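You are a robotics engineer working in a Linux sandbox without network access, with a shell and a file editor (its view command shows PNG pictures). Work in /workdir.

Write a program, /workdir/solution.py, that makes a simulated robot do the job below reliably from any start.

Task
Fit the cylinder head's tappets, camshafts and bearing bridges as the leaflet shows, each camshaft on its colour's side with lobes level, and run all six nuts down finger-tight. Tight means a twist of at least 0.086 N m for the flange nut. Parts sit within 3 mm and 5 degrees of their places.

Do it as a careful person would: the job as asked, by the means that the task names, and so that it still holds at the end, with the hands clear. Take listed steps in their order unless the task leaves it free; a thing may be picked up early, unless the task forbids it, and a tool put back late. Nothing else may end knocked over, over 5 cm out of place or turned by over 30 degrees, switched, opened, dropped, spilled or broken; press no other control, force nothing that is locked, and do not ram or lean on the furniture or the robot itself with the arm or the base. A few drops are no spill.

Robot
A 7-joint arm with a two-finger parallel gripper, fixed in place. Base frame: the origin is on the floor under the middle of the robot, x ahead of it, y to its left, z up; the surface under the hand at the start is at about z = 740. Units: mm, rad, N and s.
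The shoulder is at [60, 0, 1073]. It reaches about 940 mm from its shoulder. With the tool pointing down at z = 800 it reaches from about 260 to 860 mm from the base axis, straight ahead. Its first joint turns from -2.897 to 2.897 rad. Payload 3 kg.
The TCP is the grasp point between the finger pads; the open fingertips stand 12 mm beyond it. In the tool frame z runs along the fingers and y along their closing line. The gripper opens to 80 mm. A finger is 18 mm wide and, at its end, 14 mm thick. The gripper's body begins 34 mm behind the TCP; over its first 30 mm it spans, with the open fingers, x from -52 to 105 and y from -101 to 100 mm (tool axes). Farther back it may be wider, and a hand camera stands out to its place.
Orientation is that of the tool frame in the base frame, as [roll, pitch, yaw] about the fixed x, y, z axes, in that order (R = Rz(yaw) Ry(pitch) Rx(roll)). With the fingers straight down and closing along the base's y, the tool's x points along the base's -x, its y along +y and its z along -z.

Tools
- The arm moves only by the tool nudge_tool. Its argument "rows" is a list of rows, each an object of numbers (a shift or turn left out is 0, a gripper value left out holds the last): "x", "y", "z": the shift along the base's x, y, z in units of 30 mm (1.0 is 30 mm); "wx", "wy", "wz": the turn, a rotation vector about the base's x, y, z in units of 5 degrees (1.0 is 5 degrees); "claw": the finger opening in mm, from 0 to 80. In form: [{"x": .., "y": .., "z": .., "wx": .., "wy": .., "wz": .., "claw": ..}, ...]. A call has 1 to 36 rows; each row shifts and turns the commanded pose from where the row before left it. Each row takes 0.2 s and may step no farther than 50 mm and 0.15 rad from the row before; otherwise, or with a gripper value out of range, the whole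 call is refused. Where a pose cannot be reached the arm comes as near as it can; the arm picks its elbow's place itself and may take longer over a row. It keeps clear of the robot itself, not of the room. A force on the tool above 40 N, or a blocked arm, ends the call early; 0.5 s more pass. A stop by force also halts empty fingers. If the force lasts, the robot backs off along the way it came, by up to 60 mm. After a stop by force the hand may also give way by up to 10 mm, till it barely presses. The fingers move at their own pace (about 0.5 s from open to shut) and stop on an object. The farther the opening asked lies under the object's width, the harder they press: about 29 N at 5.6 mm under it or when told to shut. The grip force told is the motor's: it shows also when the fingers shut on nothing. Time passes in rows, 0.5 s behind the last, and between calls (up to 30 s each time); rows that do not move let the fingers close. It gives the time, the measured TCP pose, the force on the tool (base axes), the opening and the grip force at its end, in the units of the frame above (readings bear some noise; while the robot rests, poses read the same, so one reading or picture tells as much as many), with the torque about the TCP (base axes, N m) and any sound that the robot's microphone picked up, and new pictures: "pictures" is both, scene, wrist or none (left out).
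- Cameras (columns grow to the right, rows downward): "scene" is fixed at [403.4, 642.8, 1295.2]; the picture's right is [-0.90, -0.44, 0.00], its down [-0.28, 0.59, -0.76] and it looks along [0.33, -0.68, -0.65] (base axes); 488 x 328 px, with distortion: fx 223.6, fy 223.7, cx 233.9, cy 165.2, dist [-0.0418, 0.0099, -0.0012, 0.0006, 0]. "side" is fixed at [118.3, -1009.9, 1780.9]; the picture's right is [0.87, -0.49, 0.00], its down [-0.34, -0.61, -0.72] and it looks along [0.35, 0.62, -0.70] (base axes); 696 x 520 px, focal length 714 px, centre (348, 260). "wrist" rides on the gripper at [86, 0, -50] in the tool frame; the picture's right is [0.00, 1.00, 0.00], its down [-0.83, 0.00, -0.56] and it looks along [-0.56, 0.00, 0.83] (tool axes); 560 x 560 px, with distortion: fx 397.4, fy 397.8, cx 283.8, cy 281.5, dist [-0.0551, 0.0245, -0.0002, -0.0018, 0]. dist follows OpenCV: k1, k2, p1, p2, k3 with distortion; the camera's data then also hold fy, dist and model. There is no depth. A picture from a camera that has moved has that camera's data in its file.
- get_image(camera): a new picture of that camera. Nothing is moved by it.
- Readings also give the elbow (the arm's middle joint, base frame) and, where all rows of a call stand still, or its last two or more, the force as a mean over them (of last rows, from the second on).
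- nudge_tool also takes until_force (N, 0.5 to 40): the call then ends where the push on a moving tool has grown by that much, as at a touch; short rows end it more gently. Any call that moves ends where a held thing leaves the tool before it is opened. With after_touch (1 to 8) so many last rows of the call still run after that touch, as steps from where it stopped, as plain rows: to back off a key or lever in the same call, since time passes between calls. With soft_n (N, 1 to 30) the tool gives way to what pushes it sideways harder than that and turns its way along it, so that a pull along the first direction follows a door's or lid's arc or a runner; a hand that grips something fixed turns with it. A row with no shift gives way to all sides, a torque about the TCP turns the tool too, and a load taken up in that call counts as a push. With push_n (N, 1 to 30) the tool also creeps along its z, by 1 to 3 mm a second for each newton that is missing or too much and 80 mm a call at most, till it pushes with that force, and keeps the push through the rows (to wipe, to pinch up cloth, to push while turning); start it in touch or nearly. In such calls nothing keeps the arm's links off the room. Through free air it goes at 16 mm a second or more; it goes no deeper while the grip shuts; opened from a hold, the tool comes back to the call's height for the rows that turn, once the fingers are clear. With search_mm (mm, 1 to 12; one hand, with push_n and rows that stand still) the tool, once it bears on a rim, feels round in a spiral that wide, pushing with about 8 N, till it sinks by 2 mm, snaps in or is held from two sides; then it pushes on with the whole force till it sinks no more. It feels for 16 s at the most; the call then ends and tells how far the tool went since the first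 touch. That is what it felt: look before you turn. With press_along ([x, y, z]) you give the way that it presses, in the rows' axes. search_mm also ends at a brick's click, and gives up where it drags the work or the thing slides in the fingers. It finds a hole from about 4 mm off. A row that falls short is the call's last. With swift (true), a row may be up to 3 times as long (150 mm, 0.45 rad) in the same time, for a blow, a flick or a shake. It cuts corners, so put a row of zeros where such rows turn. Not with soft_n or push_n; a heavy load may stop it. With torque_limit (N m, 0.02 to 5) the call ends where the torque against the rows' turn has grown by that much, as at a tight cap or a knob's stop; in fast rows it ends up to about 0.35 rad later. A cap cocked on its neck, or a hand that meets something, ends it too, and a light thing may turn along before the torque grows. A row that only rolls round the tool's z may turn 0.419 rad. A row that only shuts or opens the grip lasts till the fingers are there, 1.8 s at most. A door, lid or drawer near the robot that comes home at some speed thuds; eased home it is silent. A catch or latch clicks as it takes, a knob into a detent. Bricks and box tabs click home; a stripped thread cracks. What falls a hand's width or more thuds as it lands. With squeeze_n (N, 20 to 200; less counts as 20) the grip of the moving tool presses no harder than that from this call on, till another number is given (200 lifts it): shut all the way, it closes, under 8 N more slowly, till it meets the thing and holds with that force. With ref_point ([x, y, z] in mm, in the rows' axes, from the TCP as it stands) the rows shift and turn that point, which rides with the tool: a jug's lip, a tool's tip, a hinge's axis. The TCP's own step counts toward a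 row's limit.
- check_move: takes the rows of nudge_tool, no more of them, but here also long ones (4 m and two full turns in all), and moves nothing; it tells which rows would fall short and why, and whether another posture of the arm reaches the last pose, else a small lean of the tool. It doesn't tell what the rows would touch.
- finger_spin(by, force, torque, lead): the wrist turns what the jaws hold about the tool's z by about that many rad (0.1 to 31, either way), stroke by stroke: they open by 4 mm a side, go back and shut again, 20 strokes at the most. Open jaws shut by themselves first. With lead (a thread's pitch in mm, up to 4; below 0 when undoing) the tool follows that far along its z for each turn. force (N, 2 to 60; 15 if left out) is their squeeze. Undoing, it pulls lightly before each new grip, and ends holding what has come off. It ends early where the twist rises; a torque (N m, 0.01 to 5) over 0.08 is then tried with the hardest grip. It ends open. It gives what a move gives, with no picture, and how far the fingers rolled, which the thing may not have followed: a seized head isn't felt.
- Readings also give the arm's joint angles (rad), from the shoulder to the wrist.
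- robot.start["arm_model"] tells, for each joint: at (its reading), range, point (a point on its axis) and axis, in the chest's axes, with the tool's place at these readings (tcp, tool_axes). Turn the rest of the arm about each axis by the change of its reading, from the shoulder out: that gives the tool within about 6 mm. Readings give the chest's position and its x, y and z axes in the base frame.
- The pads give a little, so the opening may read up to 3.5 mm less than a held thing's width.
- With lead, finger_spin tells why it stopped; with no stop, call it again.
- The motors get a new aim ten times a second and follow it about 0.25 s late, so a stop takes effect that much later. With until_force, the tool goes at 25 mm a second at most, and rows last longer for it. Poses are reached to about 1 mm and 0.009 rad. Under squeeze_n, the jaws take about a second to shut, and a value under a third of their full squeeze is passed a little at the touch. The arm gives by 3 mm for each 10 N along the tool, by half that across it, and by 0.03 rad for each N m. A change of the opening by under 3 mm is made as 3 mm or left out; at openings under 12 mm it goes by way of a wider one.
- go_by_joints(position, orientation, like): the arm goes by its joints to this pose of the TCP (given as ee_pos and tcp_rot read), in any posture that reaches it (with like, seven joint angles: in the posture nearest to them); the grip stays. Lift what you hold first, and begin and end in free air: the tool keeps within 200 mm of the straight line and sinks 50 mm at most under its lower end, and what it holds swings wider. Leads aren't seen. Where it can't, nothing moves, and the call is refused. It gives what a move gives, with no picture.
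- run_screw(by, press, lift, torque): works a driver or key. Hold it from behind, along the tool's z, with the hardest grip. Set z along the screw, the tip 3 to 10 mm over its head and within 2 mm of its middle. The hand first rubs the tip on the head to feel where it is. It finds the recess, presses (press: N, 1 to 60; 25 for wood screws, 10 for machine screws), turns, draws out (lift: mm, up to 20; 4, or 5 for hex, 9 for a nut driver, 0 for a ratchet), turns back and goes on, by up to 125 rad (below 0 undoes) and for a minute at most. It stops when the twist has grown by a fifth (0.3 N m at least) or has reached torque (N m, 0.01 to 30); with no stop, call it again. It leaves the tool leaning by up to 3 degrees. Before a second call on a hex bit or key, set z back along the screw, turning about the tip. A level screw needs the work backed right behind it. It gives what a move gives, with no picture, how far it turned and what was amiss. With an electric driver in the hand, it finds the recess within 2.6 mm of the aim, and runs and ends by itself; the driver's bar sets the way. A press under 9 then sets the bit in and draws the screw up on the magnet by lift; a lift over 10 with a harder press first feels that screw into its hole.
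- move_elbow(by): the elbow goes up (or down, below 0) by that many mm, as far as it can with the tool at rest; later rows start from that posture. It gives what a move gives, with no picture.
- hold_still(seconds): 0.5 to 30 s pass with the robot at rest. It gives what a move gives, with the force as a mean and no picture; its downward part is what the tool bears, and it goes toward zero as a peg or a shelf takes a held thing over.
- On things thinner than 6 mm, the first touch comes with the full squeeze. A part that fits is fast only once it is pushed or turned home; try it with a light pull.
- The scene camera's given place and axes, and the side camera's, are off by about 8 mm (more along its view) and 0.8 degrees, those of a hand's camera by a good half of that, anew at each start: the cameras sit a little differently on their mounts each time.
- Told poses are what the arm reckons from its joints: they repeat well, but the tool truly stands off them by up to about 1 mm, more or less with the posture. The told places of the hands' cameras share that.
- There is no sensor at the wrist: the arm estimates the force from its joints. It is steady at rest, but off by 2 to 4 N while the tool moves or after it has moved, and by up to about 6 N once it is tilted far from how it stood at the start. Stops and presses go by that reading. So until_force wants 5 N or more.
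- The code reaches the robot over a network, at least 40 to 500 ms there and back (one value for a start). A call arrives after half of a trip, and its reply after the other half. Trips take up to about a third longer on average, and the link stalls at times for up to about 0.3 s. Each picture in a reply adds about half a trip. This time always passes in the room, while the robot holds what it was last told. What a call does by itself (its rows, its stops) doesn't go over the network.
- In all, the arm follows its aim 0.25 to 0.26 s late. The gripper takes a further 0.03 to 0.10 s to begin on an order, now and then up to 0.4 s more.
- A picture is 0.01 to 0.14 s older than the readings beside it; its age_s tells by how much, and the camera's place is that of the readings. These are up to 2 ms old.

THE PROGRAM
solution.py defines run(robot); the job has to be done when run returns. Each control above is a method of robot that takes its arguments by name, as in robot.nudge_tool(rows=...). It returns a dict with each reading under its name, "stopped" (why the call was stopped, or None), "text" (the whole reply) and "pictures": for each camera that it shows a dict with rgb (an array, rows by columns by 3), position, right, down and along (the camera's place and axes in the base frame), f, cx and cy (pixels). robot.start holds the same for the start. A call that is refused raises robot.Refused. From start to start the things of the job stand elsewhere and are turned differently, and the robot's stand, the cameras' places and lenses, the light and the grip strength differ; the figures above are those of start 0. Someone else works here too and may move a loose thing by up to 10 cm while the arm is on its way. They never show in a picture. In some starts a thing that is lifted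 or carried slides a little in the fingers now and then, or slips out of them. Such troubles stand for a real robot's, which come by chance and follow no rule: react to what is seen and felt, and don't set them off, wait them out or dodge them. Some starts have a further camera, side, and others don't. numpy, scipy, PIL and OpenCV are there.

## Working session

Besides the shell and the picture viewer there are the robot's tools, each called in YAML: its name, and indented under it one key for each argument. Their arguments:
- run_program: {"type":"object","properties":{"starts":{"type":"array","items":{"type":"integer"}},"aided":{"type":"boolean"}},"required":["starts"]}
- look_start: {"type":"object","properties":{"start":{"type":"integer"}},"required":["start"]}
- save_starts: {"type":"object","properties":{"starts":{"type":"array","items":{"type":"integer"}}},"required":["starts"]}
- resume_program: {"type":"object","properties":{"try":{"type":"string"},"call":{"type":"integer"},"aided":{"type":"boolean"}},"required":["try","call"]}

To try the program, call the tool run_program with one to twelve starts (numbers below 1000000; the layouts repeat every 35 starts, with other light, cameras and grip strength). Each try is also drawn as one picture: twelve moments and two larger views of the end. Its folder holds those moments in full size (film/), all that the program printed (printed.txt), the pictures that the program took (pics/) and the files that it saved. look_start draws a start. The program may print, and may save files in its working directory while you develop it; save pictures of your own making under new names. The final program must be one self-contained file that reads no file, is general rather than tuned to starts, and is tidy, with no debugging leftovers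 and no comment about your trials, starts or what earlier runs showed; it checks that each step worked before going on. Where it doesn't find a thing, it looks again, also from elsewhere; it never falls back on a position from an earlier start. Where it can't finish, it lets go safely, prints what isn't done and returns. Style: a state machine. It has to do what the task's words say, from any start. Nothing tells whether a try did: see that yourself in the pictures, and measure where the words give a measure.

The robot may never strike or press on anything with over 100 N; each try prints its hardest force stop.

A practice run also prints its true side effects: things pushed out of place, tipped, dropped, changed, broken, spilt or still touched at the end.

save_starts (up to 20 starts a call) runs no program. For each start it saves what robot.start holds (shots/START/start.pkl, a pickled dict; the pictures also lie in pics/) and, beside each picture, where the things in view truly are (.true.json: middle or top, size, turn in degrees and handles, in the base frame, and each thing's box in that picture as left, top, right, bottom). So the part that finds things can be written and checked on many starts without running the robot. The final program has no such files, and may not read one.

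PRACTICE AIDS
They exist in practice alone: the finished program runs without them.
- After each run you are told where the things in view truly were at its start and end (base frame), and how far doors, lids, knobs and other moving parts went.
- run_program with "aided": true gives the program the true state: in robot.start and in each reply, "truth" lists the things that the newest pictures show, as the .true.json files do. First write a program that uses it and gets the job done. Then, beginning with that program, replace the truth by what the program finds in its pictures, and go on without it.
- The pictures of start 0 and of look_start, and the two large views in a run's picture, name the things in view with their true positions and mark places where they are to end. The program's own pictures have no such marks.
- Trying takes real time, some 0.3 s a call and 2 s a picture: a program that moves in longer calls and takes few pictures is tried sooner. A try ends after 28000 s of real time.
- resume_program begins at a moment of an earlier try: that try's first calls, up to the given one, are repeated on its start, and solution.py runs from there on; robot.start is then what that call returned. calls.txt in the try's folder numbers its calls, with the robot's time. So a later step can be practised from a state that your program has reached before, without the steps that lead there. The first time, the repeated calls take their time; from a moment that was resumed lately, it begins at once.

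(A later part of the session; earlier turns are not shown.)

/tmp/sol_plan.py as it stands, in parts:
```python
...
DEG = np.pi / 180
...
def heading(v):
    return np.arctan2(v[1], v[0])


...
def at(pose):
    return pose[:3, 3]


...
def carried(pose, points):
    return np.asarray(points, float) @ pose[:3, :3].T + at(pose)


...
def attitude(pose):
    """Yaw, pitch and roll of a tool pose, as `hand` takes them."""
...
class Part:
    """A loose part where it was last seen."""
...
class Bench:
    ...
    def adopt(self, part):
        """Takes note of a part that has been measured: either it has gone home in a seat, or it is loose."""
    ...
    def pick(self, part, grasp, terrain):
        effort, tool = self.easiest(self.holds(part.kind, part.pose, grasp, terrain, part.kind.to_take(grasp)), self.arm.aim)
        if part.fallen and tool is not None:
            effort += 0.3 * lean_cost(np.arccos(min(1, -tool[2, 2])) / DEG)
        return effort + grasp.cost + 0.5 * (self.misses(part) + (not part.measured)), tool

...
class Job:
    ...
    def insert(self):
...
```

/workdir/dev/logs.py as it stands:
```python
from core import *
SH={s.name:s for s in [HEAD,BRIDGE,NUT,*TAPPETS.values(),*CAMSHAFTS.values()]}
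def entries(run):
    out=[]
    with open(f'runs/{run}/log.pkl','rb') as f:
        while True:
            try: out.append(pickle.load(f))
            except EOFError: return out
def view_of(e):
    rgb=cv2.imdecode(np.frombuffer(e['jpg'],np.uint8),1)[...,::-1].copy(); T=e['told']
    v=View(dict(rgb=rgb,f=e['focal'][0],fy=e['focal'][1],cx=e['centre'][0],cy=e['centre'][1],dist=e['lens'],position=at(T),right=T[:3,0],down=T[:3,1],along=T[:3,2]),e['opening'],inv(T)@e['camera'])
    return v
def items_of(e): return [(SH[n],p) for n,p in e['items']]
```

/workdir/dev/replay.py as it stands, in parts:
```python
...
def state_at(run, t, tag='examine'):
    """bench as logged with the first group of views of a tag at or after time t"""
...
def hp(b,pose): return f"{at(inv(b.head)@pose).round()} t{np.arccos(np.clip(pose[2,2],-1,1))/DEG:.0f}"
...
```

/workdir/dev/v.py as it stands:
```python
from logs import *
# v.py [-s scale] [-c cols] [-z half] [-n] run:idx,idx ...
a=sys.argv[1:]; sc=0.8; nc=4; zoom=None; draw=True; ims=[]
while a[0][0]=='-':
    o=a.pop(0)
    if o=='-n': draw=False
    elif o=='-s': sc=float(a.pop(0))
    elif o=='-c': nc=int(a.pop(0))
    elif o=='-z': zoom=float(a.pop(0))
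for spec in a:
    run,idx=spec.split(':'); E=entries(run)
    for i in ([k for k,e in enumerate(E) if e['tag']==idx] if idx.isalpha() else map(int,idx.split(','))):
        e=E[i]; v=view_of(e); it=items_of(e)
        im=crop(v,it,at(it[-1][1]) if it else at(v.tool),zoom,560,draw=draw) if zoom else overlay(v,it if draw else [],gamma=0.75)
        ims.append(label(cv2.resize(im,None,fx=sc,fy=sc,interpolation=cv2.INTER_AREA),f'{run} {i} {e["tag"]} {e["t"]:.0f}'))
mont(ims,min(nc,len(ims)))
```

```bash
cd /workdir && python3 - <<'E'
import sys; sys.path.insert(0,'dev')
from core import *
H,TR=pickle.load(open('dev/lay.pkl','rb'))
ys=[];
for s in range(35):
    loc=np.array([carried(inv(H[s]),t['centre'])[:2] for t in TR[s]])
    ys.append((loc[:,0].min(),loc[:,0].max(),loc[:,1].min(),loc[:,1].max(), carried(inv(H[s]),[0,0,840])[0], carried(inv(H[s]),[0,0,840])[1]))
ys=np.array(ys); print(ys.min(0).round(), ys.max(0).round())
E
cat dev/core.py; cat dev/t_mv.py; ./ev 032_start22 | tail -22; ./ev 032_start33 | tail -12;  ./ev 032_start29 | tail -12
```

```text
[-470.  271. -212.  142. -404. -673.] [-368.  412. -113.  240.  354. -421.]
import glob as _g, os as _o
_d=_o.path.dirname(_o.path.abspath(__file__))+'/../src/'
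for _f in sorted(_g.glob(_d+'[a-y]_*.py')): exec(compile(open(_f).read(),_f,'exec'))
import pickle, time, json, sys
np.set_printoptions(precision=2,suppress=True,linewidth=200)
def overlay(view,items,s=1.0,gamma=1.0,rot=True):
    im=cv2.resize(np.ascontiguousarray(view.rgb[...,::-1]),None,fx=s,fy=s,interpolation=cv2.INTER_CUBIC)
    if gamma!=1: im=(255*(im/255.)**gamma).astype(np.uint8)
    for it in items:
        shape,pose=it[:2]; covers=it[2] if len(it)>2 else ()
        e=traced_in(pose,shape.edges(carried(inv(pose),at(view.camera))))[:,0]; e=e[view.shows(e,covers)]
        for p in view.project(e)[0]: cv2.circle(im,tuple(int(v) for v in np.round(((p+.5)*s-.5)*16)),12,(0,255,0),-1,cv2.LINE_AA,4)
    return cv2.rotate(im,cv2.ROTATE_180) if rot else im
def label(im,t): 
    im=np.ascontiguousarray(im); cv2.putText(im,str(t),(3,15),0,0.5,(0,255,255),1); return im
def mont(ims,nc,out='pics/a.png',scale=1.0):
    ims=[cv2.resize(i,None,fx=scale,fy=scale,interpolation=cv2.INTER_CUBIC if scale>1 else cv2.INTER_AREA) for i in ims]
    while len(ims)%nc: ims.append(np.zeros_like(ims[0]))
    cv2.imwrite(out,np.vstack([np.hstack(ims[r*nc:(r+1)*nc]) for r in range(len(ims)//nc)]))
def xyyaw(p): return np.r_[at(p),heading(p[:,0])/DEG]
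def crop(view,items,P,half,size=300,gamma=0.7,draw=True):
    c=view.project(np.array(P,float))[0]; S=size/2/half; M=np.array([[-S,0,size/2+S*c[0]],[0,-S,size/2+S*c[1]]])
    im=cv2.warpAffine(np.ascontiguousarray(view.rgb[...,::-1]),M,(size,size),flags=cv2.INTER_CUBIC); im=(255*(im/255.)**gamma).astype(np.uint8)
    for it in items if draw else []:
        shape,pose=it[:2]; covers=it[2] if len(it)>2 else ()
        e=traced_in(pose,shape.edges(carried(inv(pose),at(view.camera))))[:,0]; e=e[view.shows(e,covers)]
        for p in view.project(e)[0]: cv2.circle(im,tuple(int(v) for v in np.round((M[:,:2]@p+M[:,2])*16)),14,(0,255,0),-1,cv2.LINE_AA,4)
    return im
from replay import *
# t_mv.py run:t ... : what the planner does with the part examined then
for spec in sys.argv[1:]:
    run,t=spec.split(':'); b,G,kind=state_at('013_start'+run if '_' not in run else run,float(t))
    part=Part(kind,G[0]['items'][0][1],3,0.7,fallen=True); b.adopt(part); t0=time.time()
    m=b.move_for([part],b.next_seats())
    print(spec,kind.name,hp(b,part.pose),f'{time.time()-t0:.0f}s',end=' ')
    if m: print(m.grasp.use,f'c{m.cost:.1f}',(np.array(attitude(m.pick))/DEG).round(),'->','seat' if m.seat else hp(b,m.goal))
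    else:
        terrain=b.terrain(but=part); grasps=kind.grasps+kind.rescues
        picks=[b.pick(part,g,terrain)[0] for g in grasps]
        print('NONE; feasible picks',sum(c<np.inf for c in picks),'of',len(picks),'slope',np.round(np.arcsin(part.pose[2,0])/DEG), 'stretch',b.arm.stretch(shift(*at(part.pose))@hand(0)).round())
2563 move nut [162.7 -47 -94 ] aside c8.2 [135.6 -12 -0 ] -> aside 0.0 [175 -70 -94] [155.2 -12 0 ]
2568 move nut [162.2 -46.1 -94 ] aside c7.9 [137.5 -12 -0 ] -> aside 0.0 [175 -70 -94] [175.2 -12 0 ]
2601 LOST nut [67 28.7 64 ]
2614 leads q0.61 s2.30 [31 -243 -94] t92 | q0.53 s2.27 [108 -134 -82] t174 
2649 examined 
2664 examined q0.33 s1.44 [100.7 -89.5 -83.6] t103 | q0.27 s1.35 [117.8 -175.5 -96 ] t99
2683 examined q0.47 s1.92 [76.8 -22.7 6.1] t99 | q0.52 s1.73 [62.8 -91.1 -17.8] t102 
2701 examined q0.58 s1.89 [-3.8 91.8 -17.3] t101 | q0.42 s1.63 [9.8 67 2.8] t103 
2724 examined q0.32 s1.45 [37.4 71 5.5] t96 | q0.42 s1.41 [40.5 28.6 15.4] t103 
2744 examined q0.41 s1.71 [-24.5 -28.6 13.6] t103 | q0.36 s1.53 [-15.6 -44.5 41.2] t102 
2744 == SEARCH
2775 leads 
2784 move nut [111.2 -142.3 -94 ] aside c9.0 [42.2 -12 -0 ] -> aside 0.0 [140 -140 -94] [75.2 -12 0 ]
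2790 move nut [111.6 -142.1 -94 ] aside c9.4 [33.4 -22 0 ] -> aside 0.0 [140 -140 -94] [95.2 -22 -0 ]
2852 == SEARCH
2876 leads 
2876 == SEARCH
2901 leads q0.79 s2.61 [25 -17 6] t101 | q0.70 s2.50 [15 18 53] t103 
2942 examined q0.58 s2.05 [17.1 -43.4 42.1] t102 | q0.41 s1.77 [23.7 -27.1 15.4] t104 
2942 == SEARCH
2975 leads 
2975 GIVEUP [('nut', 0)] 0 3
2153 leads 
2153 GIVEUP [('bridge', 0)] 0 3
2268 LOST nut [255.8 -103.3 -41.4]
2284 leads q0.67 s2.98 [315 -141 -97] t175 | q0.53 s2.20 [187 29 -94] t110 
2310 examined q0.69 s2.94 [315.3 -141.2 -94.1] t1
2392 LOST nut [192.1 -26 14.6]
2406 leads q0.64 s2.88 [229 -53 -95] t3 | q0.73 s2.37 [49 -71 5] t105 
2436 examined q0.65 s2.85 [228.9 -53.4 -94.4] t1
2513 LOST nut [154.8 -58.5 46.6]
2528 leads q0.83 s2.84 [77 64 6] t99 | q0.56 s2.77 [211 -52 -98] t177 
2560 examined q0.40 s1.56 [78.9 52 15.4] t101 | q0.42 s1.50 [94.4 95.9 7.5] t100 
2586 examined q0.66 s2.85 [211.8 -52.7 -94.4] t0
1792 examined q0.85 s3.20 [266.4 -167.4 -92.4] t0
1868 LOST nut [241 -129.7 -33.1]
1883 leads q0.76 s3.17 [265 -164 -98] t179 | q0.38 s2.04 [244 -10 -93] t101 
1914 examined q0.80 s3.09 [265 -164.6 -92.6] t0
2047 LOST nut [198.9 -91.5 9.4]
2061 leads q0.74 s3.10 [212 -132 -98] t177 | q0.92 s2.82 [45 -73 6] t103 
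2092 examined q0.82 s3.13 [212.2 -131.9 -92.5] t0
2147 move nut [144.2 -46.6 -94 ] aside c12.4 [130.4 -31 -0 ] -> aside 0.0 [175 -105 -94] [164.9 -31 -0 ]
2160 move nut [143.2 -46.1 -93.2] aside c11.8 [113.2 -31 0 ] -> aside 0.0 [175 -70 -94] [114.9 -31 0 ]
2198 LOST nut [174.7 -72.2 4.3]
2212 leads q0.71 s3.10 [176 -72 -98] t179 | q0.50 s1.88 [31 -73 7] t100 
2244 examined q0.87 s3.29 [175.6 -72.2 -92.7] t0
```

```bash
cd /workdir && python3 - <<'E'
import sys; sys.path.insert(0,'dev')
from core import *
H,TR=pickle.load(open('dev/lay.pkl','rb'))
import collections
d=collections.defaultdict(list)
for s in range(35):
    for t in TR[s]: d[t['name']].append(carried(inv(H[s]),t['centre'])[:2])
for k,v in d.items(): v=np.array(v); print(k,len(v),v.min(0).round(),v.max(0).round(), np.sort(v[:,1])[:4].round())
E
grep -h "have" runs/023_*/notes.txt runs/017_*/notes.txt | grep -E "have (bridge 3|nut 6|blue tappet 4|red tappet 4|blue camshaft 1|red camshaft 1)" | sed 's/  */ /g; s/\[ /[/g; s/\. / /g; s/\.\]/]/g' | cut -c1-220 | shuf --random-source=all.txt | head -30
```

```text
blue inlet camshaft 35 [251. -16.] [346.  87.] [-16.  -7.   8.  11.]
wide bucket tappet 139 [-449.  -92.] [-95. 240.] [-92. -84. -78. -66.]
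red exhaust camshaft 35 [240.  58.] [351. 161.] [58. 67. 79. 83.]
narrow bucket tappet 139 [-470. -100.] [-85. 226.] [-100.  -96.  -83.  -71.]
bearing bridge 105 [-402. -147.] [-136.  -12.] [-147. -144. -141. -139.]
flange nut 107 [  96. -212.] [412.   0.] [-212. -208. -205. -204.]
594 have bridge 3 [-271 -106]1.54 [-368 -106]1.52 [-241 452]1.13 [-183 -158]1.54
50 have red camshaft 1 [339 153]0.85
49 have red camshaft 1 [336 129]0.91
53 have nut 6 [319 -184]1.47 [323 -95]1.38 [238 -172]1.35 [400 -139]1.34 [149 -127]1.32 [197 -121]1.31
550 have bridge 3 [-155 -95]1.52
740 have bridge 3 [-234 -51]2.89
53 have blue tappet 4 [-205 157]1.58 [-329 222]1.57 [-338 158]1.56 [-238 -13]1.54
335 have blue camshaft 1 
48 have blue camshaft 1 [265 49]0.76
66 have bridge 3 [-271 -106]1.54 [-201 -112]1.52 [-368 -106]1.52 [-241 452]1.13
53 have nut 6 [287 -195]1.49 [258 -118]1.34 [212 -115]1.30 [160 -197]1.26 [157 -55]1.26 [128 -125]1.20
646 have bridge 3 [-234 -51]2.89
1029 have nut 6 [319 -184]1.47 [323 -95]1.38 [238 -172]1.35 [400 -139]1.34 [149 -127]1.32 [197 -121]1.31 [-332 -21]1.15
48 have nut 6 [293 -197]1.52 [217 -83]1.39 [274 -100]1.39 [382 -119]1.39 [211 -160]1.36 [113 -171]1.31
225 have bridge 3 [-319 -105]1.59 [-377 -79]1.58 [-160 -135]1.45 [-186 488]1.15
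304 have bridge 3 [-319 -105]1.59 [-377 -79]1.58 [-160 -135]1.45 [-186 488]1.15
53 have blue camshaft 1 [319 28]0.82
935 have nut 6 [319 -184]1.47 [323 -95]1.38 [238 -172]1.35 [400 -139]1.34 [149 -127]1.32 [197 -121]1.31 [-332 -21]1.15
1029 have bridge 3 [-234 -51]2.89
67 have blue camshaft 1 [278 40]0.77
67 have nut 6 [281 -76]1.43 [273 -140]1.37 [364 -141]1.37 [199 -186]1.31 [179 -83]1.27 [140 -129]1.26
67 have red tappet 4 [-210 168]1.59 [-435 78]1.58 [-326 50]1.55 [-139 130]1.50 [31 533]1.47
51 have blue camshaft 1 [352 53]0.77
68 have red tappet 4 [-382 24]1.61 [-252 53]1.58 [-232 -16]1.58 [-323 51]1.55
335 have red camshaft 1 
56 have blue tappet 4 [-400 47]1.59 [-304 -28]1.58 [-225 169]1.56 [-95 170]1.54 [52 516]1.34
51 have red tappet 4 [-443 -21]1.60 [-350 79]1.57 [-222 128]1.56 [-223 -87]1.54 [127 525]1.35
56 have bridge 3 [-385 -75]1.54 [-245 -77]1.53 [-173 -120]1.52
61 have blue camshaft 1 [273 38]0.83
56 have red camshaft 1 [309 133]0.89
```

```bash
cd /workdir && ./ev 032_start33 | grep -nE "bridge|examined" | head -20;  ./ev 032_start29 | grep -B1 -A6 -E "GIVEUP" | head -30; cat dev/replay.py
```

```text
3:151 examined q0.67 s2.94 [-402.1 29.6 -87.4] t0
6:320 examined q0.60 s2.77 [-322 84.1 -87.5] t1
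9:423 examined q0.67 s2.91 [-281.6 139.5 -87.2] t0
12:508 examined q0.71 s2.94 [-43.2 73.8 12.6] t0 | q0.24 s1.30 [-81.7 93.6 -76.6] t3
17:683 examined q0.24 s1.27 [325.7 280.7 -81.9] t113
18:695 examined 
24:813 examined q0.15 s1.30 [-0.3 -40.7 26.8] t7
32:1009 examined q0.12 s1.24 [0.5 -40.5 35.3] t3 | q0.14 s1.29 [0.1 -40.3 22.5] t1
40:1206 examined q0.13 s1.26 [0.5 -40.6 35.5] t3 | q0.15 s1.29 [0 -40.3 22.7] t2
43:1297 examined q0.23 s1.26 [326.3 281.2 -81.2] t177
44:1308 examined 
50:1429 examined q0.12 s1.23 [0.5 -40.7 35.6] t4 | q0.15 s1.30 [-0 -40.2 22.5] t1
58:1629 LOST bridge [-324.2 -102.7 -35.1]
60:1688 examined q0.67 s2.91 [-393 -108.1 -89.3] t179 | q0.13 s1.42 [-329.7 -89.9 -89.5] t1
61:1702 move bridge [-393 -108.1 -89 ] tip c6.1 [122.5 -12 -0 ] -> aside 90 [-367.6 -113.7 -89 ] [167.5 -12 -0 ]
63:1772 examined q0.64 s2.88 [-399.3 -106.2 -89.5] t179 | q0.13 s1.42 [-333.5 -84.5 -89.2] t1
64:1772 move bridge [-399.3 -106.2 -89 ] tip c6.3 [123.4 12 -0 ] -> aside 90 [-424.7 -100.9 -89 ] [168.4 12 -0 ]
66:1844 examined q0.65 s2.78 [-406.9 -103.5 -92.6] t90 | q0.08 s1.26 [-346.6 -76.9 -88.6] t90 
67:1844 move bridge [-406.9 -103.5 -91 ] tip c9.3 [124.1 12 0 ] -> aside 0 [-432.5 -98.5 -91 ] [169 12 0]
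69:1914 examined q0.63 s2.86 [-418.7 -100.6 -89.1] t2 | q0.13 s1.35 [-346 -71.4 -83.4] t5
1670 leads 
1670 GIVEUP [('bridge', 0), ('bridge', 0)] 2 3
1743 LOST nut [229.6 -110.2 -21.7]
1760 leads q0.69 s3.06 [266 -167 -97] t178 | q0.56 s2.03 [60 -89 -18] t95 
1792 examined q0.85 s3.20 [266.4 -167.4 -92.4] t0
1868 LOST nut [241 -129.7 -33.1]
1883 leads q0.76 s3.17 [265 -164 -98] t179 | q0.38 s2.04 [244 -10 -93] t101 
1914 examined q0.80 s3.09 [265 -164.6 -92.6] t0
from logs import *
class R: pass
def bench_of(run, idx, filled):
    E=entries(run); e=E[idx]; s=int(run.split('start')[1])%35
    r=R(); r.start=pickle.load(open(f'shots/{s}/start.pkl','rb')); arm=Arm(r)
    b=Bench(arm,e['head']); b.others=[x for x in E if 'others' in x][-1]['others']
    K={k.name:k for k in KINDS}
    b.loose=[Part(K[n],p,1.4) for n,p in e['items']]
    for st in b.seats: st.filled=filled(st)
    return b,E
K={k.name:k for k in KINDS}
def state_at(run, t, tag='examine'):
    """bench as logged with the first group of views of a tag at or after time t"""
    E=entries(run); i=next(i for i,e in enumerate(E) if e['tag']==tag and e['t']>=t-0.6); e=E[i]
    group=[x for x in E[i:i+9] if x['tag']==tag and x['t']==e['t']]
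    s=int(run.split('start')[1])%35
    r=R(); r.start=pickle.load(open(f'shots/{s}/start.pkl','rb')); arm=Arm(r); arm.aim=e['aim']
    b=Bench(arm,e['head']); b.others=others_of(run)
    b.loose=[Part(K[n],p,sc,fallen=f) for n,p,sc,f in e['loose']]; b.racks={K[n]:p for n,p in e['racks'].items()}
    for st,f in zip(b.seats,e['filled']): st.filled=f
    return b,group,K[e['kind']]
def hp(b,pose): return f"{at(inv(b.head)@pose).round()} t{np.arccos(np.clip(pose[2,2],-1,1))/DEG:.0f}"
def others_of(run):
    import glob
    for d in sorted(glob.glob('runs/*_'+run.split('_')[1]), key=lambda d: (d[5:] != run, d[5:] > run, -int(d[5:8]))):
        try: return [x for x in entries(d[5:]) if 'others' in x][0]['others']
        except (IndexError, FileNotFoundError): pass
```

```bash
cd /workdir && ./ev 032_start33 1914 2153 150 | head -14; ./ev 032_start29 1300 1670 150 | grep -vE "leads *$" | tail -12
```

```text
1914 examined q0.63 s2.86 [-418.7 -100.6 -89.1] t2 | q0.13 s1.35 [-346 -71.4 -83.4] t5
1961 LOST bridge [-130.9 -21.3 75.5]
1976 leads q0.60 s2.76 [-141 -33 -88] t2 | q0.27 s2.09 [-144 -39 -78] t90
2019 examined q0.61 s2.64 [-140.3 -33.2 -88.9] t1 | q0.21 s1.78 [-170.7 -33.8 -89 ] t0 
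2074 == SEARCH
2095 leads 
2095 == SEARCH
2122 leads 
2122 == SEARCH
2153 leads 
2153 GIVEUP [('bridge', 0)] 0 3
1303 examined q0.17 s1.53 [-130.1 -90 -38 ] t90 | q0.15 s1.51 [-170.8 -75.4 -84.1] t90 
1343 examined q0.20 s1.68 [-152.2 -59.1 -56.6] t91 | q0.20 s1.68 [-145.2 -46.6 -56.9] t90 
1377 examined q0.33 s1.79 [15.7 63.4 8.9] t8 | q0.27 s1.72 [-12 37.7 3 ] t90 
1377 == SEARCH
1443 MISSED bridge [-45.4 -242.6 -89 ]
1461 == SEARCH
1527 == SEARCH
1568 MISSED bridge [19.9 -242.9 -89 ]
1585 MISSED bridge [-63.5 -358.6 -89 ]
1596 == SEARCH
1632 == SEARCH
1670 GIVEUP [('bridge', 0), ('bridge', 0)] 2 3
```

```bash
cd /workdir && cat > dev/t_b1.py <<'E'
from replay import *
run,t=sys.argv[1].split(':')
b,G,kind=state_at(run,float(t))
part=Part(kind,G[0]['items'][0][1],3,0.7,fallen=True); b.adopt(part)
print(hp(b,part.pose), heading((inv(b.head)@part.pose)[:,1])/DEG, part.fallen, 'robot in head', carried(inv(b.head),b.arm.shoulder).round())
terrain=b.terrain(but=part)
for g in kind.grasps+(kind.rescues if part.fallen else []):
    c,p=b.pick(part,g,terrain)
    if c<np.inf:
        e={'drag': b.slid, 'push': b.slid, 'tip': b.toppled}.get(g.use, b.set_aside)(part,g,p,terrain)
        print(g.use,at(g.tool).round(),(np.array(attitude(p))/DEG).round(),f'{c:.1f}',None if e is None else hp(b,e@inv(g.tool)))
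E
python3 dev/t_b1.py 032_start33:2019; python3 dev/v.py -s 0.6 -c 3 032_start33:$(grep -A3 "^2019 examined" runs/032_start33/notes.txt | grep '#' | awk '{print $3}' | paste -sd,)
```

```text
[-140.  -33.  -89.] t0 102.84974636286519 False robot in head [-108. -483.  233.]
push [   0. -100.    6.] [-32. -30.  -0.] 14.8 None
```

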